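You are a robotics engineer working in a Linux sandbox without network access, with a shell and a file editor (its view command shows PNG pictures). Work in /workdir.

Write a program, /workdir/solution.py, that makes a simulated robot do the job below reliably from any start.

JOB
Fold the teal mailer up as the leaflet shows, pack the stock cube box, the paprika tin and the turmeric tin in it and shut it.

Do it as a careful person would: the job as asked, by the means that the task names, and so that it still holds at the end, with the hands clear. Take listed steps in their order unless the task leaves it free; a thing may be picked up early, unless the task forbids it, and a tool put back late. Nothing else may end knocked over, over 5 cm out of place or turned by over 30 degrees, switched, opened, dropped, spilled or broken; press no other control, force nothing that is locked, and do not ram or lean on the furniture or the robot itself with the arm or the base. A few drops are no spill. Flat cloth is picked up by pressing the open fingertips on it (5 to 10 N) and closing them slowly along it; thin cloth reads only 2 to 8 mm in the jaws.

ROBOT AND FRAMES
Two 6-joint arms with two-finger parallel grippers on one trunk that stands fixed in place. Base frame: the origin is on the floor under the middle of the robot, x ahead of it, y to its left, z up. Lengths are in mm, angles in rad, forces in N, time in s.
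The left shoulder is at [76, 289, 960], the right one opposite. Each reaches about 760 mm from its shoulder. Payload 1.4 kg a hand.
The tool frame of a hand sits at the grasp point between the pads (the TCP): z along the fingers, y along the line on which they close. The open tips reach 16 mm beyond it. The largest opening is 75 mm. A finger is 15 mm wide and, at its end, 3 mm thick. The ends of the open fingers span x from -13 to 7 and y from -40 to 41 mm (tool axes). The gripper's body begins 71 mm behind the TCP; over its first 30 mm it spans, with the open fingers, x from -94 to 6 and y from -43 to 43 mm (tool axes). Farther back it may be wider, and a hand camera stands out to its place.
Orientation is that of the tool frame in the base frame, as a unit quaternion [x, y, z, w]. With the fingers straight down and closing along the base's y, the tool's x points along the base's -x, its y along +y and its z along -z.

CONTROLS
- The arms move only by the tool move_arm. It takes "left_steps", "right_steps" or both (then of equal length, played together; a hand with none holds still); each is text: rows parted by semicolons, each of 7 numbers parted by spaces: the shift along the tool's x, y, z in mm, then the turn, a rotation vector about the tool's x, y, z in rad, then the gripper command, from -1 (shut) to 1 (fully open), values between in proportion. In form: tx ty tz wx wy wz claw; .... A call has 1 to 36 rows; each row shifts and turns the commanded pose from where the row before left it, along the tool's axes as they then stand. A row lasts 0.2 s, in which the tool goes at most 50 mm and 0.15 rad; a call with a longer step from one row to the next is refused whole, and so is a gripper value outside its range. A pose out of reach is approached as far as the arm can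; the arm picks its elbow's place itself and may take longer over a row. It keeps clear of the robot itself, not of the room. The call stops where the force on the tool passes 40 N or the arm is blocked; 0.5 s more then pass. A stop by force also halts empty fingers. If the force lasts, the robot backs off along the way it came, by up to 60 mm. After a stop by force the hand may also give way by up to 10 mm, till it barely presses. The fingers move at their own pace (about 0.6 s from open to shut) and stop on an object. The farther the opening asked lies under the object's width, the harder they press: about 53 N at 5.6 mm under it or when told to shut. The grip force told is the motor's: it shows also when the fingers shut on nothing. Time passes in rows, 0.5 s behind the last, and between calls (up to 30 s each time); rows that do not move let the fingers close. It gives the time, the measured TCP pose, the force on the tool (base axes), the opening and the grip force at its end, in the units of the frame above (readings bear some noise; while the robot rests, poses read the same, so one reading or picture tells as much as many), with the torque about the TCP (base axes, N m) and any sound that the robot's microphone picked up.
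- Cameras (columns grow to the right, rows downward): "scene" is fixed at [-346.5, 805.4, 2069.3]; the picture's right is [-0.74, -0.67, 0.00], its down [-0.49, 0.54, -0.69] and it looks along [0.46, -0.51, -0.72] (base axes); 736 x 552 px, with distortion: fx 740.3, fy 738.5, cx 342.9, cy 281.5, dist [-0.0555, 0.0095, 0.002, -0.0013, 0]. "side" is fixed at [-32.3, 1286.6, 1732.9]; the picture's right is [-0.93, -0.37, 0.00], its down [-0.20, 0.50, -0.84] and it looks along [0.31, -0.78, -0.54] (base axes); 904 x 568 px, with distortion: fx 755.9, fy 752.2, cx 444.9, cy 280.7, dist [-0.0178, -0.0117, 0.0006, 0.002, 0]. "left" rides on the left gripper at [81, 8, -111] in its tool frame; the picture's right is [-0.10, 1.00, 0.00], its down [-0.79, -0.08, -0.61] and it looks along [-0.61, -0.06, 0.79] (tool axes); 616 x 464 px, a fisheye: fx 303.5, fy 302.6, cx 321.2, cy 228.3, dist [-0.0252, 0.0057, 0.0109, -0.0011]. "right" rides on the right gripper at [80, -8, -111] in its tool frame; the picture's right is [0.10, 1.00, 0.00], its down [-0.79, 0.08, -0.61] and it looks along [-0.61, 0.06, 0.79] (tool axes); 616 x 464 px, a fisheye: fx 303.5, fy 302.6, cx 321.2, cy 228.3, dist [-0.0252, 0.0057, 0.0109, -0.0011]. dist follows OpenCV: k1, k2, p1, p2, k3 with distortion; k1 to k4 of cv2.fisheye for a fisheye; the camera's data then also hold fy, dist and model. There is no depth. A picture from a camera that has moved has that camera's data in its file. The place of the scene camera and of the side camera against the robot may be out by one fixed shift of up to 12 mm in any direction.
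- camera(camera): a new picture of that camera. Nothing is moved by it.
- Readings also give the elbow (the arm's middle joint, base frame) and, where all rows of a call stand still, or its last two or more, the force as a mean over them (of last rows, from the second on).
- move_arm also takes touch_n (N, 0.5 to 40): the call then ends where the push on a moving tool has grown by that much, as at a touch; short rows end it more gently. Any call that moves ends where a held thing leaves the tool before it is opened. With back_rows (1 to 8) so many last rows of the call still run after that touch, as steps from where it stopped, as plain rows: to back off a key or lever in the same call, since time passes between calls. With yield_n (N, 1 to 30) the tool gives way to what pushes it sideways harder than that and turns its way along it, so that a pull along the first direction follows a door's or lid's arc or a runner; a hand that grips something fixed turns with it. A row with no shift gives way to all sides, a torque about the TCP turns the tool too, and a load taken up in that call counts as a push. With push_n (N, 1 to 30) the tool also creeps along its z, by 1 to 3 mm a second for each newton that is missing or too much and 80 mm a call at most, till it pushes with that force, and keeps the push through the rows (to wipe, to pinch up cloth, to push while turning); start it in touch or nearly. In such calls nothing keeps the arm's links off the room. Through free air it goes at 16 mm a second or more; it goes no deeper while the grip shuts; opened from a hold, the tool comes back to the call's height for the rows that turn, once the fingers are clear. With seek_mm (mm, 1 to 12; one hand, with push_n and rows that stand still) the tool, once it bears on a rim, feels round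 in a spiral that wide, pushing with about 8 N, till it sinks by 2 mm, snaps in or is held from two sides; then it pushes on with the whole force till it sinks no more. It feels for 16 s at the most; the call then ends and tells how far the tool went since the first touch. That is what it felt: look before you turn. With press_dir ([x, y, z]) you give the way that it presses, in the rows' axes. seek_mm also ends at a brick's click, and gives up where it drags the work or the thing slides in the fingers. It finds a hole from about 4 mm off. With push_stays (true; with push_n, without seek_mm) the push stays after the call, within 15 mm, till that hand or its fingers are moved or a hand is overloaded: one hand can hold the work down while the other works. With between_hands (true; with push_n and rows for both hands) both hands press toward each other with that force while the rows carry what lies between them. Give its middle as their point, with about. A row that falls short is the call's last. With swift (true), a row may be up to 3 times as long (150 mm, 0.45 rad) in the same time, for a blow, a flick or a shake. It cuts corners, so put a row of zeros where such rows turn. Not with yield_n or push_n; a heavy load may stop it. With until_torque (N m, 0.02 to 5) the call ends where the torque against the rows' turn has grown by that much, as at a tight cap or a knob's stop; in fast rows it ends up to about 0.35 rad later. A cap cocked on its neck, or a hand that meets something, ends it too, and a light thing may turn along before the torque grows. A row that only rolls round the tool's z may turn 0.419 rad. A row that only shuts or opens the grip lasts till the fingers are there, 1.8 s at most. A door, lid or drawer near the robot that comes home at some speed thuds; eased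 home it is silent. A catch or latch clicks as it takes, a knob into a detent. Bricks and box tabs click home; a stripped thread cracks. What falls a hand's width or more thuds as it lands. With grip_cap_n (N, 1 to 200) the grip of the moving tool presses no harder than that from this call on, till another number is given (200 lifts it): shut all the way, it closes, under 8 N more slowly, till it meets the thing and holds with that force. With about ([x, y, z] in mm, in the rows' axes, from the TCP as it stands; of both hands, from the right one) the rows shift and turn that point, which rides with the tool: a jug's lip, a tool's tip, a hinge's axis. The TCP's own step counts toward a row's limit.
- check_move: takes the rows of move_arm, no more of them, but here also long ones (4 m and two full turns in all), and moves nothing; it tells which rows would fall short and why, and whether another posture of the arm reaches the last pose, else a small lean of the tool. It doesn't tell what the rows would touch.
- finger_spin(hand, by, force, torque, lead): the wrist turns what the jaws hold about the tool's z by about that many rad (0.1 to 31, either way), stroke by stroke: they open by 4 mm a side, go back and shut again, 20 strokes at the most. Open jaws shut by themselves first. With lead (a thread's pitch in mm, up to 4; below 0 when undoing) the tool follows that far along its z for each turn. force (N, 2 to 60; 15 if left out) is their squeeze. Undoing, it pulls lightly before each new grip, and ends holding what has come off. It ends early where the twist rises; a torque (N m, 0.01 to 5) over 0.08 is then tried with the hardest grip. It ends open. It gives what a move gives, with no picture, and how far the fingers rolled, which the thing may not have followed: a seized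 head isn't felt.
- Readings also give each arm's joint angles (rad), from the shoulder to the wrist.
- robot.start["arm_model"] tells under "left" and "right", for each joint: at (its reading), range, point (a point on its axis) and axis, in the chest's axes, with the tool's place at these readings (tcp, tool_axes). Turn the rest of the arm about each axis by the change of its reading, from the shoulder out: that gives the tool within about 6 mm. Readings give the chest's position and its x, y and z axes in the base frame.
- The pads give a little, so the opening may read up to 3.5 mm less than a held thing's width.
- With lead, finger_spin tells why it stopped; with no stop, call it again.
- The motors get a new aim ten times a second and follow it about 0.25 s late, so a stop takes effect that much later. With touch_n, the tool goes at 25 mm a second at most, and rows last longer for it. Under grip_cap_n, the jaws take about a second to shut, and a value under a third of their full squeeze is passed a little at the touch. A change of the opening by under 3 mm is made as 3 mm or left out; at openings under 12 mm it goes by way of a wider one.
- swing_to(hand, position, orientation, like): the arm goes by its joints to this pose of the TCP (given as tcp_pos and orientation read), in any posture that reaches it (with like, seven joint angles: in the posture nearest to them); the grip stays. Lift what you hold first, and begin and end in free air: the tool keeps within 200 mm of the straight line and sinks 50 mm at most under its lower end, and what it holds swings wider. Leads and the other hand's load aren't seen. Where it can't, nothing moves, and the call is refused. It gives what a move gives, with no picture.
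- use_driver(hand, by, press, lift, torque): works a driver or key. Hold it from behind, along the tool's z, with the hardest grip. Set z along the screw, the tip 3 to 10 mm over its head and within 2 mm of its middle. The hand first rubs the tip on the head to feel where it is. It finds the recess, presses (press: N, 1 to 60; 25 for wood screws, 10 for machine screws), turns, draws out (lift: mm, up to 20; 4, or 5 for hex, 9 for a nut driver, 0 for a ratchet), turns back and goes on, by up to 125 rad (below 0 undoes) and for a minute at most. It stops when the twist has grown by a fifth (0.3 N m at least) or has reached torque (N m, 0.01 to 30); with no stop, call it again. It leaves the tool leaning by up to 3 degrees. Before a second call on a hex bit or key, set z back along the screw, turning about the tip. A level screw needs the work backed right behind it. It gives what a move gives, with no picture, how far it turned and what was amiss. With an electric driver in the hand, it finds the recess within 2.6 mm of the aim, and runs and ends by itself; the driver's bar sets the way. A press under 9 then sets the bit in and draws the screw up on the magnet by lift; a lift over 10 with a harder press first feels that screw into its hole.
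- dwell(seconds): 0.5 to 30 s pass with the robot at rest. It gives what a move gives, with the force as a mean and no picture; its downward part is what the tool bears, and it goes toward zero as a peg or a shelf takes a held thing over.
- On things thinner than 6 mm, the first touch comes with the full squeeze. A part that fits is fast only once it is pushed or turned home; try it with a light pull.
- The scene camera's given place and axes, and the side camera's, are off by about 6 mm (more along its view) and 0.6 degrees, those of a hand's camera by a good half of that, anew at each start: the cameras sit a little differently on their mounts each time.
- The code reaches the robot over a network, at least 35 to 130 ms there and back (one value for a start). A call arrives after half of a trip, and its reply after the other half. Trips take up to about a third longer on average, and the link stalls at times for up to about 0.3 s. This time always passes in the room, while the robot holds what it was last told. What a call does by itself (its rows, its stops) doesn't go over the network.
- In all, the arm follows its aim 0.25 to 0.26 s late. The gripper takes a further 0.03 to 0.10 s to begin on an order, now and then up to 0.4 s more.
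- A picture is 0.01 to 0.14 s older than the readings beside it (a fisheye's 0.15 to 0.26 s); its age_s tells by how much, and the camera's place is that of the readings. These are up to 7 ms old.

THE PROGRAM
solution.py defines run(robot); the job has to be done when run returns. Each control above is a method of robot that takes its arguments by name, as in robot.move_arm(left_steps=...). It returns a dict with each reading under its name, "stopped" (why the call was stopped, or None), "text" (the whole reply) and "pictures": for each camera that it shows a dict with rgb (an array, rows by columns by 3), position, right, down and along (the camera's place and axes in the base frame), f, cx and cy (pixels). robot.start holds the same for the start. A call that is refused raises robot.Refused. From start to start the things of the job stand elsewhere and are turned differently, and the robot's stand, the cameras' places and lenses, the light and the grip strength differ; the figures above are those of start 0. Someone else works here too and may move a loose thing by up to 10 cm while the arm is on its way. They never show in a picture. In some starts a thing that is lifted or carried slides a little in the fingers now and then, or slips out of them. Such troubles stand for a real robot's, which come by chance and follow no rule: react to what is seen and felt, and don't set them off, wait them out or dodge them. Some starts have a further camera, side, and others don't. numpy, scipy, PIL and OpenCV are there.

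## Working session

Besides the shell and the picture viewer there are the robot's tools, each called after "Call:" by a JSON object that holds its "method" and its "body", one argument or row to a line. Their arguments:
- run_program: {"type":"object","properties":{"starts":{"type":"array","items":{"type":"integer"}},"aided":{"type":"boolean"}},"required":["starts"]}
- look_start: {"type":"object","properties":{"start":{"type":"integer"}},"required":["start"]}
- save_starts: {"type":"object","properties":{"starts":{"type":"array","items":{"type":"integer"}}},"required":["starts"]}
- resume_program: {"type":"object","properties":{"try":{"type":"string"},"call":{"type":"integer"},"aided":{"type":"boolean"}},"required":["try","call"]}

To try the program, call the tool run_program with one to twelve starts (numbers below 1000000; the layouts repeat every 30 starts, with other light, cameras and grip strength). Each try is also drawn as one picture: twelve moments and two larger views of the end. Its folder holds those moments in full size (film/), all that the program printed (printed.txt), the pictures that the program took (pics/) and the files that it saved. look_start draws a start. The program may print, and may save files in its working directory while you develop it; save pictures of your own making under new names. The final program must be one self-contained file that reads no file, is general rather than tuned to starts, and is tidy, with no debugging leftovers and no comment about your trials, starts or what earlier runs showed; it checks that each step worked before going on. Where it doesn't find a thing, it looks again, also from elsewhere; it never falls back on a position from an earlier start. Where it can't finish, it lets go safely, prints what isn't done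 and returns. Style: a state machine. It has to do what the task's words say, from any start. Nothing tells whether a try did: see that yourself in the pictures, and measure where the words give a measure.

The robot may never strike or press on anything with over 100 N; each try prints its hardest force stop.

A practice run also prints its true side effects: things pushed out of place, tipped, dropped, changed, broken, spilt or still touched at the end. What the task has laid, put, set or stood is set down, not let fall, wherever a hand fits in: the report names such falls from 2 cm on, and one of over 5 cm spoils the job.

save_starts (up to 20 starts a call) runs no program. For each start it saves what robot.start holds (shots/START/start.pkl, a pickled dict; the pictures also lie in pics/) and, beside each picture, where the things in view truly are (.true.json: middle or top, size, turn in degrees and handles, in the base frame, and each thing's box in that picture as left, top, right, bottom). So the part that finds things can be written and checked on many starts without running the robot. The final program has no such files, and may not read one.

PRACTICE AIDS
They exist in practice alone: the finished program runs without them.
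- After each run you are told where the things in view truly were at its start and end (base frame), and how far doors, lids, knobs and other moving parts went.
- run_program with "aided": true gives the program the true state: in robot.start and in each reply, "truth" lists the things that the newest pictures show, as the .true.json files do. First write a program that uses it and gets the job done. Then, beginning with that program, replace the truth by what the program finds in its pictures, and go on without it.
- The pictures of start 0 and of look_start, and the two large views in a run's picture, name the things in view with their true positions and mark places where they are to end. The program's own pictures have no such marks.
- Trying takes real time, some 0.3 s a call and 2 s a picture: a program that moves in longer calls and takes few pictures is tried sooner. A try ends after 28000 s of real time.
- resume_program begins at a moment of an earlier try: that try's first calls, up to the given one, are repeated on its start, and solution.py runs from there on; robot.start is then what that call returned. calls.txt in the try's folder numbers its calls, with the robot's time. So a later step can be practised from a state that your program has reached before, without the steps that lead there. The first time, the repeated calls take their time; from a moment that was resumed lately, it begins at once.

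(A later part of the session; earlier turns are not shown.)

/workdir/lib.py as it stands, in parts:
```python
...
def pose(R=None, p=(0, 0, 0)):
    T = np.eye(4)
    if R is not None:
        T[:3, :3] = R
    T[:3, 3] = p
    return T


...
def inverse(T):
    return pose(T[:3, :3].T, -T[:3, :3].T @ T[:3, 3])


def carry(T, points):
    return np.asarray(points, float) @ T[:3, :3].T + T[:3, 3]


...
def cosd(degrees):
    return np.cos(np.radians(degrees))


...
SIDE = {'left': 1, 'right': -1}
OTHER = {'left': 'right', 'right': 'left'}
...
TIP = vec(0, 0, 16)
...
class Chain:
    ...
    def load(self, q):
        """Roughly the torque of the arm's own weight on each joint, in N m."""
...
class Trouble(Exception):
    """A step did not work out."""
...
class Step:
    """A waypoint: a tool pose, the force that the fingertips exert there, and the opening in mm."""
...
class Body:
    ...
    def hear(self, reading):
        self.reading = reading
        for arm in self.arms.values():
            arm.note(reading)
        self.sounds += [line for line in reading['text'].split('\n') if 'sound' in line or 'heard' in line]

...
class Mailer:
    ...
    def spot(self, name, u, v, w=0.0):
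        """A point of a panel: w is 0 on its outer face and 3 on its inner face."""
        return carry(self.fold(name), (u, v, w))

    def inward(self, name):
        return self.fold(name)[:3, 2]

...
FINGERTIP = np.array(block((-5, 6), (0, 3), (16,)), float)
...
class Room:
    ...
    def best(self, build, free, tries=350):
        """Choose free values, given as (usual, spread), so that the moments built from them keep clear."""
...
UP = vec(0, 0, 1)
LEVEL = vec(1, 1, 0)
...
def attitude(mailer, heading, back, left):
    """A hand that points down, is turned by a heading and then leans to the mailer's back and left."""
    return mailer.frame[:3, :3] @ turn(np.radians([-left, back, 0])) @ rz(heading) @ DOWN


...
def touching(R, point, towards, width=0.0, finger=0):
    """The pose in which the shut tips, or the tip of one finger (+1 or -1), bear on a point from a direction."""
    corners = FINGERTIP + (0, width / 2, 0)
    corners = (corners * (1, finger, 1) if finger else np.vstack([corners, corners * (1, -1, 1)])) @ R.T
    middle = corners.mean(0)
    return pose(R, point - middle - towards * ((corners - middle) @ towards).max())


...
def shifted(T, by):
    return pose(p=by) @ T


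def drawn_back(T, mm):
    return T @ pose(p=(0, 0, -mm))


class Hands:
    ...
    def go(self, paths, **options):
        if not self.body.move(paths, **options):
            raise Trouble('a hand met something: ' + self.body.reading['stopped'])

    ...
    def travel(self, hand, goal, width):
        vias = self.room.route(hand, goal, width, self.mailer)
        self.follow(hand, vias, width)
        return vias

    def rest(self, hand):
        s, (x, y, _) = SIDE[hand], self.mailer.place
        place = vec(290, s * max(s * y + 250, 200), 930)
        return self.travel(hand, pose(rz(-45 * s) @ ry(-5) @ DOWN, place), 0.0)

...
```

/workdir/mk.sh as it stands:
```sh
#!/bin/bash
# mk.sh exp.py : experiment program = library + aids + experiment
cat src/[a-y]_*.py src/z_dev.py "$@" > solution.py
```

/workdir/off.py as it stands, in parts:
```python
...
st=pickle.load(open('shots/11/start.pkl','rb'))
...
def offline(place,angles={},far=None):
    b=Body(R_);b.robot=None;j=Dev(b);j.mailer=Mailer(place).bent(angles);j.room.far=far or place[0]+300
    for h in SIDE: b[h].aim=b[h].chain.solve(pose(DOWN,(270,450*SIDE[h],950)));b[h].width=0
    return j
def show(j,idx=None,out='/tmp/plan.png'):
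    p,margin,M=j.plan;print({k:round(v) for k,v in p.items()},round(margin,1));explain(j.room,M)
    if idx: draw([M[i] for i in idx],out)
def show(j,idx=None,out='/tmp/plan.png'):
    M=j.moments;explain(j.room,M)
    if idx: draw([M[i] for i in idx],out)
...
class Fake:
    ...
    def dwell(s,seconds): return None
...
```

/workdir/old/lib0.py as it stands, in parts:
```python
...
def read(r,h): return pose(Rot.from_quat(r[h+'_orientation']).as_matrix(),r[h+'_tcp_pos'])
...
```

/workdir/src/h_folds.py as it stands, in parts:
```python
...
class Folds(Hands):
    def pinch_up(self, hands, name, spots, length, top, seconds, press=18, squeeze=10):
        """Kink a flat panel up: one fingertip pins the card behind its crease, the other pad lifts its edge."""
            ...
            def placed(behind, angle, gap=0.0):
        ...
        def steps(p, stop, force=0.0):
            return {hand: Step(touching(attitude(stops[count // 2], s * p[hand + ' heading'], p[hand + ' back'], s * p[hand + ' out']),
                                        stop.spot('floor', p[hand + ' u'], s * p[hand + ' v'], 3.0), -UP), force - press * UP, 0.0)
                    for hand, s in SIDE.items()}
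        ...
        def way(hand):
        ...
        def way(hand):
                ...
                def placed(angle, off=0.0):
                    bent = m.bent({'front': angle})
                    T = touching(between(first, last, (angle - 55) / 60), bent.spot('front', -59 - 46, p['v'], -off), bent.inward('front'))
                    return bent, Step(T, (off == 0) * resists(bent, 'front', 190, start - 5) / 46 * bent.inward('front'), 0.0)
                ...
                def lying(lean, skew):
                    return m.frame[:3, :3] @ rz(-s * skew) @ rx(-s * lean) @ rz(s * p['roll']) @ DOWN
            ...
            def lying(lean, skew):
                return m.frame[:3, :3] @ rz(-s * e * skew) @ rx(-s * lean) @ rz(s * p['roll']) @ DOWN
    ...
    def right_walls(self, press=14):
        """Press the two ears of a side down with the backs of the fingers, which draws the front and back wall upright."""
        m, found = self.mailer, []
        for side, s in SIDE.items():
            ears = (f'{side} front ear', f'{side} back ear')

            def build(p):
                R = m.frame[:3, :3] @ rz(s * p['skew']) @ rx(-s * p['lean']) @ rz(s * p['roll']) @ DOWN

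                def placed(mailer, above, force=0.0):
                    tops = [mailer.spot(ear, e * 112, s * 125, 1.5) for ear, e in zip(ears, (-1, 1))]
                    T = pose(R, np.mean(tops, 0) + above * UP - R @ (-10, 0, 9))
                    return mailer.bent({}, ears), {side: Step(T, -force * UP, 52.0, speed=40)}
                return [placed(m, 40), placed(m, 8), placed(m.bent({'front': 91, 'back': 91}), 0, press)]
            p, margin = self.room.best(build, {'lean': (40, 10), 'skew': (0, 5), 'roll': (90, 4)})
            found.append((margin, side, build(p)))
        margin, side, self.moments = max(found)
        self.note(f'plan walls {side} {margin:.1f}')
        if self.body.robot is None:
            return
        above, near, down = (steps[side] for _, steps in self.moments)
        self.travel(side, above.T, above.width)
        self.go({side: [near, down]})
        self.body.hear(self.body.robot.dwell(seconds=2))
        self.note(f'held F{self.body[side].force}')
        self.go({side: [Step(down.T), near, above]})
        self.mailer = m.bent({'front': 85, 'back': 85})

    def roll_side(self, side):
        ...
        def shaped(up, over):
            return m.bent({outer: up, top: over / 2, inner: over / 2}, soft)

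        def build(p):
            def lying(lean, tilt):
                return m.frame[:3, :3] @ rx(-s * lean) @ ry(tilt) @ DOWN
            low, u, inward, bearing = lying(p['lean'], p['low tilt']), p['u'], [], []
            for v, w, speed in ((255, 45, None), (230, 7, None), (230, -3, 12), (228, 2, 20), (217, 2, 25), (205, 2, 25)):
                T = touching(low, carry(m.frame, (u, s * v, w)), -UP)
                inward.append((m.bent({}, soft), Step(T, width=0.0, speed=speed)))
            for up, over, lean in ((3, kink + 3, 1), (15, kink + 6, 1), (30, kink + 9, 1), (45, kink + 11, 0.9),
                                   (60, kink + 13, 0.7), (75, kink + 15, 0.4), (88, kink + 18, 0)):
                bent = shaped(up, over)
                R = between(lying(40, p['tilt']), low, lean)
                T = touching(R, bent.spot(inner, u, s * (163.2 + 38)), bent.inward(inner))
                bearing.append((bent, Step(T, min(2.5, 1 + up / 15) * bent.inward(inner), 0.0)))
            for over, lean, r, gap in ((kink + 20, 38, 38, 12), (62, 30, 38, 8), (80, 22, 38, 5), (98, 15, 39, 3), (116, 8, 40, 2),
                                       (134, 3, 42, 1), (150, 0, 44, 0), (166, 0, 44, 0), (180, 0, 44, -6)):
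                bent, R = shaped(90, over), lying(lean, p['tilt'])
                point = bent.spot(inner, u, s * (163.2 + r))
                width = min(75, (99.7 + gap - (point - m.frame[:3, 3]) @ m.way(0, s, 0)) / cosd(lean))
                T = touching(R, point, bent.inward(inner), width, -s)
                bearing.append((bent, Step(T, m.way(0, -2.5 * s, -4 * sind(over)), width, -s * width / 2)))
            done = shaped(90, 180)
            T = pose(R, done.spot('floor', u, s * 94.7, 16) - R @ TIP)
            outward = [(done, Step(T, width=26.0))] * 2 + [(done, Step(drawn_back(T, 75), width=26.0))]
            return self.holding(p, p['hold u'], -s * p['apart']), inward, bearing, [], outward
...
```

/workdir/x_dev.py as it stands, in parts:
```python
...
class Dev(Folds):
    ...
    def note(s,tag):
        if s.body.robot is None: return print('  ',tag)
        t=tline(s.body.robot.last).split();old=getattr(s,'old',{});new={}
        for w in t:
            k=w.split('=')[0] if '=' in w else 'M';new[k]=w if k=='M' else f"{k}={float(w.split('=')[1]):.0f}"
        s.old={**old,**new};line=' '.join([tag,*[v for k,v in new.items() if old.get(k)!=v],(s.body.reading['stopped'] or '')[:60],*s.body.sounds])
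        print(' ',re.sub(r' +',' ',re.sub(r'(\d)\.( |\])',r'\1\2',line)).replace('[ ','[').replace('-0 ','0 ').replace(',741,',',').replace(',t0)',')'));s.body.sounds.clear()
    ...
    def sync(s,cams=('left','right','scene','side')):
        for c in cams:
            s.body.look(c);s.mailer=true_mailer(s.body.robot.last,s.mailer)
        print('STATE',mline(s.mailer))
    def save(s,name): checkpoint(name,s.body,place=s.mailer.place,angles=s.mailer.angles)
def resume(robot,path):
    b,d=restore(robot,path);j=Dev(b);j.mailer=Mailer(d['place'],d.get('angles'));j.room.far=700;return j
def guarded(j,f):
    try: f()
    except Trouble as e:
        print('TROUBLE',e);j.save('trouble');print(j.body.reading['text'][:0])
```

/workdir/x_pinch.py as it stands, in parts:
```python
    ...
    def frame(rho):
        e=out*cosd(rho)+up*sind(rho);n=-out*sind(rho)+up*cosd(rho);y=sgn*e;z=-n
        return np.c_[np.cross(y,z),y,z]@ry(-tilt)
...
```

```bash
cd /workdir && python - <<'E'
s=open('src/h_folds.py').read()
a=s.index("            for over, lean, r, gap in ((kink + 20");b=s.index("            done = shaped(90, 180)")
s=s[:a]+'''            for over, lean, r, gap in ((kink + 20, 38, 38, 12), (62, 30, 38, 8), (80, 24, 30, 6), (95, 20, 20, 4), (110, 16, 15, 3),
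                                       (122, 12, 17, 3), (136, 6, 28, 2), (150, 0, 38, 1), (166, 0, 44, 0), (180, 0, 44, -4)):
                bent, R = shaped(90, over), lying(lean, p['tilt'])
                point = bent.spot(inner, u, s * (163.2 + r))
                width = min(75, (99.7 + gap - (point - m.frame[:3, 3]) @ m.way(0, s, 0)) / cosd(lean))
                T = touching(R, point, bent.inward(inner), width, -s)
                down = np.interp(over, (50, 110, 150), (2, 12, 8))
                bearing.append((bent, Step(T, m.way(0, -2.5 * s * (over < 100), -down), width, -s * width / 2)))
'''+s[b:]
s=s.replace("return m.bent({outer: up, top: over / 2, inner: over / 2}, soft)","strip = np.clip(over - 28, 0.3 * over, 90)\n            return m.bent({outer: up, top: strip, inner: over - strip}, soft)")
open('src/h_folds.py','w').write(s)
E
cat > e.py <<'E'
def run(robot):
    j=resume(robot,'056_start11/ck_upright.pkl')
    def f():
        j.roll_side('right');j.rest('left');j.rest('right');j.sync();j.save('right')
    guarded(j,f)
E
./mk.sh x_dev.py e.py
```

```text
(no output)
```

Call:
{"method": "resume_program", "body": {
  "try": "056_start11",
  "call": 282,
  "aided": true
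}}

```text
start 11: the program ran to its end; ended at 500 s after 35 calls; force stops 0; side effects: none; picture: runs/057_start11/film.png
truly, at the start (base frame, mm): teal mailer middle [364.0, 84.0, 741.0], turned -96.0 degrees; stock cube box middle [683.0, -249.0, 762.0], turned -71.0 degrees; teal mailer inside top [368.0, 84.0, 743.0], turned -96.0 degrees; paprika tin middle [603.0, -277.0, 762.0], turned -71.0 degrees; turmeric tin middle [523.0, -305.0, 762.0], turned -71.0 degrees; teal mailer front wall middle [277.0, 93.0, 741.0], turned to 0.0 degrees (shut 90.0, open 0.0); teal mailer right front ear middle [265.0, -27.0, 741.0], turned to -0.0 degrees (shut 90.0, open 0.0); teal mailer right outer wall middle [351.0, -43.0, 741.0], turned to -0.0 degrees (shut 90.0, open 0.0); teal mailer right wall top middle [347.0, -75.0, 741.0], turned to 0.0 degrees (shut 90.0, open 0.0); teal mailer right inner wall middle [344.0, -107.0, 741.0], turned to 0.0 degrees (shut 90.0, open 0.0); teal mailer left front ear middle [290.0, 214.0, 741.0], turned to -0.0 degrees (shut 90.0, open 0.0); teal mailer back wall middle [452.0, 75.0, 741.0], turned to -0.0 degrees (shut 90.0, open 0.0); teal mailer right back ear middle [437.0, -45.0, 741.0], turned to 0.0 degrees (shut 90.0, open 0.0); teal mailer left outer wall middle [377.0, 211.0, 741.0], turned to -0.0 degrees (shut 90.0, open 0.0); teal mailer left wall top middle [381.0, 243.0, 741.0], turned to 0.0 degrees (shut 90.0, open 0.0); teal mailer left back ear middle [463.0, 195.0, 741.0], turned to 0.0 degrees (shut 90.0, open 0.0)
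truly, at the end (base frame, mm): teal mailer middle [462.0, 81.0, 741.0], turned -106.0 degrees; stock cube box middle [683.0, -249.0, 762.0], turned -71.0 degrees; teal mailer inside top [466.0, 80.0, 743.0], turned -106.0 degrees; paprika tin middle [603.0, -277.0, 762.0], turned -71.0 degrees; turmeric tin middle [523.0, -305.0, 762.0], turned -71.0 degrees; teal mailer right inner wall middle [431.0, -26.0, 806.0], turned to 69.4 degrees (shut 90.0, open 0.0); teal mailer left front ear middle [454.0, 188.0, 773.0], turned to 77.4 degrees (shut 90.0, open 0.0); teal mailer right lid wing middle [504.0, -44.0, 857.0], turned to 0.1 degrees (shut 90.0, open 0.0); teal mailer right front ear middle [398.0, -4.0, 773.0], turned to 80.0 degrees (shut 90.0, open 0.0); teal mailer right outer wall middle [429.0, -31.0, 764.0], turned to 50.1 degrees (shut 90.0, open 0.0); teal mailer left inner wall middle [515.0, 265.0, 742.0], turned to -0.0 degrees (shut 90.0, open 0.0); teal mailer right back ear middle [470.0, -23.0, 773.0], turned to 83.4 degrees (shut 90.0, open 0.0); teal mailer left wall top middle [506.0, 235.0, 742.0], turned to -0.0 degrees (shut 90.0, open 0.0); teal mailer front wall middle [401.0, 99.0, 770.0], turned to 81.8 degrees (shut 90.0, open 0.0); teal mailer left outer wall middle [497.0, 204.0, 742.0], turned to 0.2 degrees (shut 90.0, open 0.0); teal mailer left lid wing middle [555.0, 165.0, 858.0], turned to 25.0 degrees (shut 90.0, open 0.0)
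truly, parts that move: teal mailer front wall turns from 90 (shut) to 0 (open) degrees: 0 at the start, 0 to 81.8 on the way, 81.8 at the end; teal mailer right front ear turns from 90 (shut) to 0 (open) degrees: -0 at the start, -0 to 95.7 on the way, 80 at the end; teal mailer right outer wall turns from 90 (shut) to 0 (open) degrees: -0 at the start, -0.2 to 91 on the way, 50.1 at the end; teal mailer right wall top turns from 90 (shut) to 0 (open) degrees: 0 at the start, -1.4 to 68 on the way, 32.5 at the end; teal mailer right inner wall turns from 90 (shut) to 0 (open) degrees: 0 at the start, 0 to 121.9 on the way, 69.4 at the end; teal mailer left front ear turns from 90 (shut) to 0 (open) degrees: -0 at the start, -0 to 80 on the way, 77.4 at the end; teal mailer back wall turns from 90 (shut) to 0 (open) degrees: -0 at the start, -0 to 82.2 on the way, 81.9 at the end; teal mailer right back ear turns from 90 (shut) to 0 (open) degrees: 0 at the start, 0 to 94.7 on the way, 83.4 at the end
  plan right 9.3 lean=52 low tilt=-1 tilt=-28 u=-5 hold u=5 apart=44 hold heading=-87 hold back=-14 hold left=23 M(461,81,-16) F=79 B=82 eLF=77 eLB=77 eRB=83 wL=25 
  enter h1.8 table -2.7 off[-2 2 -3] F-4 iR=7 
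  enter h2.1 table -2.7 off[-1 0 -3] F2 
  enter h-0.5 table -2.7 off[-2 -4 -5] F3 iR=10 
  1.0 lag[2 3 -0] P[0 0 1] H16 s0 eRF=78 oR=3 tR=4 iR=13 
  2.0 lag[2 -2 -4] P[0 1 2] H14 s0 oR=12 tR=8 iR=17 
  3.0 lag[1 -3 -2] P[0 2 1] H15 s0 oR=25 tR=9 iR=18 
  4.0 lag[0 -1 -1] P[1 2 1] H15 s0 M(462,81,-16) oR=40 
  5.0 lag[1 -1 -1] P[0 2 0] H16 s0 F=78 eRF=79 oR=55 
  6.0 lag[1 0 1] P[0 2 -0] H15 s0 B=81 eRF=84 eRB=85 oR=71 tR=8 iR=17 
  7.0 lag[3 -1 -0] P[1 2 -1] H15 s0 eRF=89 eRB=89 oR=87 tR=7 iR=16 
  8.0 lag[-1 -3 -2] P[1 2 -2] H17 s0 w38/37 eRF=90 eRB=90 oR=90 tR=8 iR=17 
  9.0 lag[0 -1 1] P[1 2 -4] H15 s1 w54/53 eRF=93 eRB=95 oR=91 tR=36 iR=26 
  10.0 lag[0 -6 0] P[0 2 -6] H15 s1 w46/46 eRF=96 eRB=93 tR=57 
  11.0 lag[0 -7 2] P[0 2 -8] H13 s1 w34/34 F=79 eRF=94 eRB=90 oR=89 tR=68 iR=37 
  12.0 lag[-2 -2 11] P[0 -1 -11] H15 s1 w27/27 eRF=89 eRB=89 oR=88 tR=59 iR=83 
  13.0 lag[-1 -1 15] P[0 -3 -10] H14 s1 w27/27 tR=57 iR=94 
  14.0 lag[1 2 15] P[0 -3 -7] H16 s2 w30/31 F=80 oR=89 tR=54 iR=102 
  15.0 lag[3 -2 8] P[0 -1 -4] H15 s0 w30/30 tR=53 iR=104 
  16.0 lag[3 0 -0] P[0 2 -4] H16 s1 w21/21 eRF=90 oR=90 tR=54 iR=112 
  17.0 lag[3 0 -2] P[1 4 -6] H13 s0 w9/6 F=81 B=82 eRB=90 tR=57 iR=122 
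  held F=82 tR=59 iR=121 
STATE (460.9,81.5,-16.4) F=82 B=82 flap=-1 eLF=77 eRF=80 eLB=77 eRB=83 oR=50 tR=32 iR=69 wL=25
CHECKPOINT right call 317
```

```bash
cd /workdir && python - <<'E'
s=open('src/h_folds.py').read()
a=s.index("                def placed(mailer, above, force=0.0):");b=s.index("            p, margin = self.room.best(build, {'lean': (40, 10)")
s=s[:a]+'''                def placed(mailer, above, width, force=0.0):
                    tops = [mailer.spot(ear, e * 112, s * 127, 1.5) for ear, e in zip(ears, (-1, 1))]
                    T = pose(R, np.mean(tops, 0) + above * UP - R @ (-10, 0, 9))
                    return mailer.bent({}, ears), {side: Step(T, -force * UP, width, speed=40)}
                upright = m.bent({'front': 91, 'back': 91})
                return [placed(m, 40, 68), placed(m, 8, 68), placed(m, -1, 68, press), placed(upright, -6, 30, press)]
'''+s[b:]
s=s.replace("""        above, near, down = (steps[side] for _, steps in self.moments)
        self.travel(side, above.T, above.width)
        self.go({side: [near, down]})
        self.body.hear(self.body.robot.dwell(seconds=2))
        self.note(f'held F{self.body[side].force}')
        self.go({side: [Step(down.T), near, above]})
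""","""        above, near, down, drawn = (steps[side] for _, steps in self.moments)
        self.travel(side, above.T, above.width)
        self.go({side: [near, down]})
        self.note(f'down F{self.body[side].force}')
        self.go({side: drawn}, speed=8)
        self.note(f'drawn F{self.body[side].force} w{self.body[side].width}')
        self.body.hear(self.body.robot.dwell(seconds=20))
        self.note(f'held F{self.body[side].force}')
        self.go({side: [Step(drawn.T), Step(near.T), above]})
""")
s=s.replace("placed(upright, -6, 30, press)]","placed(upright, -6, 30, press)]").replace("Step(T, -force * UP, width, speed=40)}","Step(T, -force * UP, width, speed=40 if width > 40 else 8)}")
a=s.index("            for over, lean, r, gap in ((kink + 20");b=s.index("                bent, R = shaped(90, over)")
s=s[:a]+'''            for over, lean, r, gap in ((kink + 20, 38, 38, 12), (62, 30, 38, 8), (80, 22, 36, 6), (98, 15, 34, 4), (116, 8, 34, 3),
                                       (134, 3, 38, 2), (150, 0, 42, 1), (166, 0, 44, 0), (180, 0, 44, -4)):
'''+s[b:]
s=s.replace("down = np.interp(over, (50, 110, 150), (2, 12, 8))","down = np.interp(over, (50, 110, 180), (2, 5, 8))")
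open('src/h_folds.py','w').write(s)
E
cat > e.py <<'E'
def run(robot):
    j=resume(robot,'055_start11/ck_ears.pkl')
    def f():
        h=j.pinch_up(['right'],'right inner',[(u,-159.7) for u in (0,-18,-36,18)],59.3,38,4);j.rest(h);j.sync();j.save('kink')
        j.right_walls();j.sync();j.save('upright')
        j.roll_side('right');j.rest('left');j.rest('right');j.sync();j.save('right')
    guarded(j,f)
E
./mk.sh x_dev.py e.py
```

```text
(no output)
```

Call:
{"method": "resume_program", "body": {
  "try": "055_start11",
  "call": 262,
  "aided": true
}}

```text
start 11: the program ran to its end; ended at 516 s after 54 calls; force stops 0; side effects: none; picture: runs/058_start11/film.png
truly, at the start (base frame, mm): teal mailer middle [364.0, 84.0, 741.0], turned -96.0 degrees; stock cube box middle [683.0, -249.0, 762.0], turned -71.0 degrees; teal mailer inside top [368.0, 84.0, 743.0], turned -96.0 degrees; paprika tin middle [603.0, -277.0, 762.0], turned -71.0 degrees; turmeric tin middle [523.0, -305.0, 762.0], turned -71.0 degrees; teal mailer front wall middle [277.0, 93.0, 741.0], turned to 0.0 degrees (shut 90.0, open 0.0); teal mailer right front ear middle [265.0, -27.0, 741.0], turned to -0.0 degrees (shut 90.0, open 0.0); teal mailer right outer wall middle [351.0, -43.0, 741.0], turned to -0.0 degrees (shut 90.0, open 0.0); teal mailer right wall top middle [347.0, -75.0, 741.0], turned to 0.0 degrees (shut 90.0, open 0.0); teal mailer right inner wall middle [344.0, -107.0, 741.0], turned to 0.0 degrees (shut 90.0, open 0.0); teal mailer left front ear middle [290.0, 214.0, 741.0], turned to -0.0 degrees (shut 90.0, open 0.0); teal mailer back wall middle [452.0, 75.0, 741.0], turned to -0.0 degrees (shut 90.0, open 0.0); teal mailer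 right back ear middle [437.0, -45.0, 741.0], turned to 0.0 degrees (shut 90.0, open 0.0); teal mailer left outer wall middle [377.0, 211.0, 741.0], turned to -0.0 degrees (shut 90.0, open 0.0); teal mailer left wall top middle [381.0, 243.0, 741.0], turned to 0.0 degrees (shut 90.0, open 0.0); teal mailer left back ear middle [463.0, 195.0, 741.0], turned to 0.0 degrees (shut 90.0, open 0.0)
truly, at the end (base frame, mm): teal mailer middle [463.0, 81.0, 741.0], turned -106.0 degrees; stock cube box middle [683.0, -249.0, 762.0], turned -71.0 degrees; teal mailer inside top [467.0, 80.0, 743.0], turned -106.0 degrees; paprika tin middle [603.0, -277.0, 762.0], turned -71.0 degrees; turmeric tin middle [523.0, -305.0, 762.0], turned -71.0 degrees; teal mailer right inner wall middle [433.0, -25.0, 806.0], turned to 63.7 degrees (shut 90.0, open 0.0); teal mailer left front ear middle [454.0, 187.0, 772.0], turned to 77.9 degrees (shut 90.0, open 0.0); teal mailer right lid wing middle [504.0, -44.0, 857.0], turned to 0.1 degrees (shut 90.0, open 0.0); teal mailer right front ear middle [400.0, -4.0, 772.0], turned to 81.0 degrees (shut 90.0, open 0.0); teal mailer right outer wall middle [431.0, -32.0, 764.0], turned to 51.0 degrees (shut 90.0, open 0.0); teal mailer right back ear middle [471.0, -24.0, 772.0], turned to 83.4 degrees (shut 90.0, open 0.0); teal mailer left inner wall middle [515.0, 265.0, 742.0], turned to -0.0 degrees (shut 90.0, open 0.0); teal mailer left wall top middle [506.0, 234.0, 742.0], turned to 0.0 degrees (shut 90.0, open 0.0); teal mailer front wall middle [402.0, 98.0, 770.0], turned to 82.7 degrees (shut 90.0, open 0.0); teal mailer left outer wall middle [498.0, 203.0, 742.0], turned to 0.1 degrees (shut 90.0, open 0.0); teal mailer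 left lid wing middle [554.0, 165.0, 858.0], turned to 25.0 degrees (shut 90.0, open 0.0)
truly, parts that move: teal mailer front wall turns from 90 (shut) to 0 (open) degrees: 0 at the start, 0 to 92.3 on the way, 82.7 at the end; teal mailer right front ear turns from 90 (shut) to 0 (open) degrees: -0 at the start, -0 to 94.2 on the way, 81 at the end; teal mailer right outer wall turns from 90 (shut) to 0 (open) degrees: -0 at the start, -0.1 to 90.7 on the way, 51 at the end; teal mailer right wall top turns from 90 (shut) to 0 (open) degrees: 0 at the start, -1.5 to 70.3 on the way, 38.1 at the end; teal mailer right inner wall turns from 90 (shut) to 0 (open) degrees: 0 at the start, -0.1 to 111.7 on the way, 63.7 at the end; teal mailer left front ear turns from 90 (shut) to 0 (open) degrees: -0 at the start, -0 to 80 on the way, 77.9 at the end; teal mailer back wall turns from 90 (shut) to 0 (open) degrees: -0 at the start, -0 to 85.3 on the way, 82.8 at the end; teal mailer right back ear turns from 90 (shut) to 0 (open) degrees: 0 at the start, 0 to 92.3 on the way, 83.4 at the end
  pinch right inner right ((-36, -159.7), 1, -30) -8.4 M(459,85,-15) F=78 eLF=80 eRF=79 eRB=83 
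  shut w63.8 F[-4 -2.4 19.7] M(457,81,742,-15) B=73 
  lifted w47.9 F[1.7 0.1 13.4] iR=7 
  held w47.9 
STATE (457.3,81.7,-15.1) F=78 B=73 flap=-1 eLF=80 eRF=79 eLB=82 eRB=83 tR=-2 iR=6 wL=25
CHECKPOINT kink call 273
  plan walls left 7.3 M(458,81,742,-15) tR=-2 iR=6 
  down F[-4.3 -0.6 15.9] M(460,81,-15) F=75 B=85 eLB=80 wL=25 
  drawn F[4.5 0.6 14.7] w30.0 F=92 B=84 eLF=77 eLB=79 
  held F[2.3 1.2 14.3] M(460,81,742,-15) eLF=78 
STATE (462.2,79.6,-15.5) F=84 B=84 flap=-1 eLF=78 eRF=79 eLB=79 eRB=83 tR=-2 iR=6 wL=25
CHECKPOINT upright call 282
  plan right 6.8 lean=46 low tilt=-5 tilt=-26 u=-5 hold u=0 apart=47 hold heading=-54 hold back=-16 hold left=38 M(462,80,742,-16) F=84 
  enter h2.3 table -3.5 off[-2 2 -3] F-5 M(462,80,-16) 
  enter h0.4 table -3.5 off[-2 1 -5] F2 
  enter h0.5 table -3.5 off[-2 -10 -5] F6 
  1.0 lag[2 15 5] P[0 0 1] H16 s1 
  1.2 lag[2 15 6] P[0 2 3] H16 s1 iR=10 
  2.0 lag[1 -8 -9] P[0 4 3] H15 s1 M(463,81,-16) oR=12 tR=12 iR=23 
  3.0 lag[1 -7 -6] P[1 4 1] H15 s2 oR=28 tR=8 iR=18 
  4.0 lag[0 -4 -0] P[1 3 -0] H15 s1 oR=40 
  5.0 lag[2 -1 2] P[1 2 -1] H16 s2 F=81 eRF=81 oR=55 
  6.0 lag[2 -1 1] P[1 2 -1] H16 s2 F=80 B=83 eRF=85 eRB=86 oR=72 iR=17 
  7.0 lag[0 0 2] P[1 2 -1] H15 s2 w0/0 eRF=89 eRB=89 oR=87 tR=7 
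  8.0 lag[-2 -3 -2] P[1 2 -2] H15 s1 w36/37 eRF=90 eRB=90 oR=90 tR=8 iR=18 
  9.0 lag[-2 -1 -2] P[0 2 -2] H15 s2 w53/53 B=82 eRF=91 eRB=91 oR=91 tR=33 iR=28 
  10.0 lag[-1 -3 -1] P[0 2 -3] H15 s2 w53/52 eRF=93 eRB=92 tR=54 
  11.0 lag[-1 -5 -0] P[0 2 -4] H15 s2 w48/47 F=81 B=83 eRF=94 eRB=90 oR=90 tR=66 iR=35 
  12.0 lag[-1 0 8] P[0 -1 -5] H16 s2 w45/43 tR=70 iR=63 
  13.0 lag[3 -2 9] P[0 -1 -4] H15 s2 w40/39 eRF=89 eRB=89 oR=88 tR=69 iR=77 
  14.0 lag[5 -2 6] P[0 0 -4] H14 s2 w31/32 tR=68 iR=88 
  15.0 lag[3 1 5] P[1 1 -5] H14 s2 w20/20 F=82 eRF=90 oR=89 iR=102 
  16.0 lag[3 1 5] P[1 1 -5] H15 s2 w9/6 eRB=90 oR=90 iR=112 
  held F=83 
STATE (462.1,81.0,-16.0) F=83 B=83 flap=-1 eLF=78 eRF=81 eLB=79 eRB=83 oR=51 tR=38 iR=64 wL=25
CHECKPOINT right call 316
```

```bash
cd /workdir && cat > e.py <<'E'
def run(robot):
    j=resume(robot,'058_start11/ck_upright.pkl');n=j.note
    def note(t):
        if t=='held':
            n(t);j.save('held');a=j.body['right'];T=a.now;I=inverse(j.mailer.frame)
            def go(dz,w,f,tag,speed=15,dv=0):
                j.go({'right':Step(shifted(T,j.mailer.way(0,dv,dz)),(0,0,-f),w)},speed=speed);n(f"{tag} tip{carry(I@a.now,TIP)} w{a.width:.0f} F{I[:3,:3]@a.force}")
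            for k in range(2):
                go(0,20,0,'open',dv=5);go(30,20,0,'up',dv=5);go(30,13,3,'close',dv=2)
                for dz in (24,18,12,6,0): go(dz,13,10,'down',dv=2)
                go(0,6,5,'squeeze')
            raise Trouble('x')
    j.note=note
    guarded(j,lambda:j.roll_side('right'))
E
./mk.sh x_dev.py e.py
```

```text
(no output)
```

Call:
{"method": "resume_program", "body": {
  "try": "058_start11",
  "call": 282,
  "aided": true
}}

```text
start 11: the program ran to its end; ended at 531 s after 45 calls; force stops 0; side effects: kit box is still touched; kit box right side is still touched; kit box right inner is still touched; picture: runs/059_start11/film.png
truly, at the start (base frame, mm): teal mailer middle [364.0, 84.0, 741.0], turned -96.0 degrees; stock cube box middle [683.0, -249.0, 762.0], turned -71.0 degrees; teal mailer inside top [368.0, 84.0, 743.0], turned -96.0 degrees; paprika tin middle [603.0, -277.0, 762.0], turned -71.0 degrees; turmeric tin middle [523.0, -305.0, 762.0], turned -71.0 degrees; teal mailer front wall middle [277.0, 93.0, 741.0], turned to 0.0 degrees (shut 90.0, open 0.0); teal mailer right front ear middle [265.0, -27.0, 741.0], turned to -0.0 degrees (shut 90.0, open 0.0); teal mailer right outer wall middle [351.0, -43.0, 741.0], turned to -0.0 degrees (shut 90.0, open 0.0); teal mailer right wall top middle [347.0, -75.0, 741.0], turned to 0.0 degrees (shut 90.0, open 0.0); teal mailer right inner wall middle [344.0, -107.0, 741.0], turned to 0.0 degrees (shut 90.0, open 0.0); teal mailer left front ear middle [290.0, 214.0, 741.0], turned to -0.0 degrees (shut 90.0, open 0.0); teal mailer back wall middle [452.0, 75.0, 741.0], turned to -0.0 degrees (shut 90.0, open 0.0); teal mailer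 right back ear middle [437.0, -45.0, 741.0], turned to 0.0 degrees (shut 90.0, open 0.0); teal mailer left outer wall middle [377.0, 211.0, 741.0], turned to -0.0 degrees (shut 90.0, open 0.0); teal mailer left wall top middle [381.0, 243.0, 741.0], turned to 0.0 degrees (shut 90.0, open 0.0); teal mailer left back ear middle [463.0, 195.0, 741.0], turned to 0.0 degrees (shut 90.0, open 0.0)
truly, at the end (base frame, mm): teal mailer middle [463.0, 80.0, 741.0], turned -106.0 degrees; stock cube box middle [683.0, -249.0, 762.0], turned -71.0 degrees; paprika tin middle [603.0, -277.0, 762.0], turned -71.0 degrees; turmeric tin middle [523.0, -305.0, 762.0], turned -71.0 degrees; teal mailer right outer wall middle [437.0, -15.0, 771.0], turned to 90.2 degrees (shut 90.0, open 0.0); teal mailer right front ear middle [403.0, -2.0, 772.0], turned to 89.7 degrees (shut 90.0, open 0.0); teal mailer right inner wall middle [439.0, -9.0, 774.0], turned to 113.9 degrees (shut 90.0, open 0.0); teal mailer right wall top middle [438.0, -11.0, 801.0], turned to 66.0 degrees (shut 90.0, open 0.0); teal mailer left front ear middle [455.0, 187.0, 772.0], turned to 77.9 degrees (shut 90.0, open 0.0); teal mailer left back ear middle [526.0, 166.0, 772.0], turned to 78.7 degrees (shut 90.0, open 0.0); teal mailer left outer wall middle [498.0, 203.0, 742.0], turned to 0.1 degrees (shut 90.0, open 0.0); teal mailer front wall middle [403.0, 97.0, 770.0], turned to 82.8 degrees (shut 90.0, open 0.0); teal mailer back wall middle [524.0, 63.0, 770.0], turned to 82.9 degrees (shut 90.0, open 0.0); teal mailer left wall top middle [506.0, 234.0, 742.0], turned to 0.0 degrees (shut 90.0, open 0.0); teal mailer left lid wing middle [554.0, 165.0, 858.0], turned to 25.0 degrees (shut 90.0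, open 0.0); teal mailer right lid wing middle [505.0, -44.0, 857.0], turned to 0.1 degrees (shut 90.0, open 0.0)
truly, parts that move: teal mailer front wall turns from 90 (shut) to 0 (open) degrees: 0 at the start, 0 to 92.3 on the way, 82.8 at the end; teal mailer right front ear turns from 90 (shut) to 0 (open) degrees: -0 at the start, -0 to 94 on the way, 89.7 at the end; teal mailer right outer wall turns from 90 (shut) to 0 (open) degrees: -0 at the start, -0.1 to 90.6 on the way, 90.2 at the end; teal mailer right wall top turns from 90 (shut) to 0 (open) degrees: 0 at the start, -1.6 to 70.7 on the way, 66 at the end; teal mailer right inner wall turns from 90 (shut) to 0 (open) degrees: 0 at the start, -0.1 to 116.4 on the way, 113.9 at the end; teal mailer left front ear turns from 90 (shut) to 0 (open) degrees: -0 at the start, -0 to 80 on the way, 77.9 at the end; teal mailer back wall turns from 90 (shut) to 0 (open) degrees: -0 at the start, -0 to 85.3 on the way, 82.9 at the end; teal mailer right back ear turns from 90 (shut) to 0 (open) degrees: 0 at the start, 0 to 92 on the way, 89.7 at the end
  held M(463,81,-16) F=83 B=83 eLF=78 eRF=90 eLB=79 eRB=90 oR=90 tR=69 iR=111 
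CHECKPOINT held call 309
  open tip[-7 -85.7 7.9] w20 F[-1.3 -3.6 0.1] eRF=89 eRB=89 oR=89 tR=63 iR=105 
  up tip[-8 -86.4 32 ] w20 F[0.8 0.5 -2.4] tR=57 
  close tip[-7.2 -91.2 31.3] w11 F[-1 -2.4 0 ] eRF=90 eRB=90 oR=90 tR=62 iR=114 
  down tip[-14 -94 7.3] w14 F[2.1 2.9 3.2] M(463,80,-16) tR=66 iR=113 
  down tip[-13.7 -93.5 6.7] w14 F[1.8 3.1 6 ] tR=67 
  down tip[-13.9 -93.9 5.7] w14 F[-1.2 -0.9 9.7] 
  down tip[-14.1 -94.3 5.2] w14 F[0.6 2.3 11.2] 
  down tip[-13.9 -94.3 5.2] w14 F[0.3 1.4 13.6] 
  squeeze tip[-14 -92.2 5.6] w9 F[2.2 6.4 3.7] 
  open tip[-13.1 -87.1 7.7] w20 F[-1.8 0.1 -0.3] eRF=89 eRB=89 oR=89 tR=61 iR=108 
  up tip[-11.8 -87.3 31.1] w20 F[-1.3 -1.4 -3.2] tR=55 
  close tip[-10.3 -92.1 30.2] w11 F[2 3.5 -1.2] eRF=90 eRB=90 oR=90 tR=61 iR=116 
  down tip[-13.9 -93.4 8.1] w11 F[0.2 2.2 2.5] tR=66 iR=114 
  down tip[-14 -93.3 6.1] w14 F[-0.5 -1.2 5.2] iR=113 
  down tip[-14 -93.3 6.1] w14 F[-1.4 -1.1 8.4] 
  down tip[-13.2 -93.9 5.4] w14 F[-0.6 -0.3 9.1] 
  down tip[-14.2 -93.9 4.4] w14 F[-2.6 -3.2 12.5] 
  squeeze tip[-13.5 -92.8 5.7] w9 F[-1.7 -2 4.1] iR=114 
TROUBLE x
CHECKPOINT trouble call 327
```

```bash
cd /workdir && cat > x_f.py <<'E'
def ridge_plan(j,side,W):
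    m=j.mailer;s=SIDE[side];h=OTHER[side]
    def build(p):
        R=attitude(m,p['heading'],p['back'],p['left']);pt=carry(m.frame,(p['u'],s*93,63))
        T=touching(R,pt,-UP);T[:3,3]+=(pt-carry(T,TIP))*LEVEL*0
        c=np.vstack([FINGERTIP,FINGERTIP*(1,-1,1)]);c=carry(T,c);w=np.exp(-(c[:,2]-c[:,2].min())/1.0);T[:3,3]+=(pt-w@c/w.sum())*LEVEL
        return [(m,{h:Step(shifted(drawn_back(T,25),12*UP),width=0.),side:W}),(m,{h:Step(T,-20*UP,0.),side:W})]
    best=[]
    for u,back in((-35,-35),(35,0),(-35,-10)):
      for hd in (-90,0,90):
        p,g=j.room.best(build,{'heading':(hd,40),'back':(back,20),'left':(-s*45,15),'u':(u,8)},200);best.append((g,p));print({k:round(v) for k,v in p.items()},round(g,1))
    g,p=max(best,key=lambda t:t[0]);j.moments=build(p);return [st[h] for _,st in j.moments]
E
cat src/[a-y]_*.py > lib.py; cat > /tmp/t.py <<'E'
exec(open('off.py').read());exec(open('x_f.py').read())
d=pickle.load(open('runs/059_start11/ck_held.pkl','rb'))
A={**d['angles'],'right outer':90,'right top':68,'right inner':112,'right front ear':90,'right back ear':90}
j=offline((463,81,-16),A,700)
for h in SIDE: j.body[h].__dict__.update(d['arms'][h])
j.mailer=j.mailer.bent({},('right outer','right top','right inner','right front ear','right back ear','floor'))
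W=Step(j.body['right'].now,width=9.)
ridge_plan(j,'right',W);show(j,[1])
E
time python /tmp/t.py
```

```text
{'heading': -76, 'back': -58, 'left': 47, 'u': -43} -10.8
{'heading': 34, 'back': -34, 'left': 61, 'u': -51} -6.8
{'heading': 76, 'back': -56, 'left': 41, 'u': -51} -2.8
{'heading': -78, 'back': 8, 'left': 40, 'u': 32} -26.8
{'heading': -34, 'back': -10, 'left': 58, 'u': 29} -21.5
{'heading': 104, 'back': 5, 'left': 39, 'u': 36} -11.6
{'heading': -142, 'back': -29, 'left': 72, 'u': -53} -0.5
{'heading': 28, 'back': -22, 'left': 66, 'u': -52} -6.4
{'heading': 28, 'back': -22, 'left': 66, 'u': -52} -6.5
   0 arms=-0
   1 l:card=1 arms=-0
real	0m4.586s
user	0m4.604s
sys	0m0.081s
```

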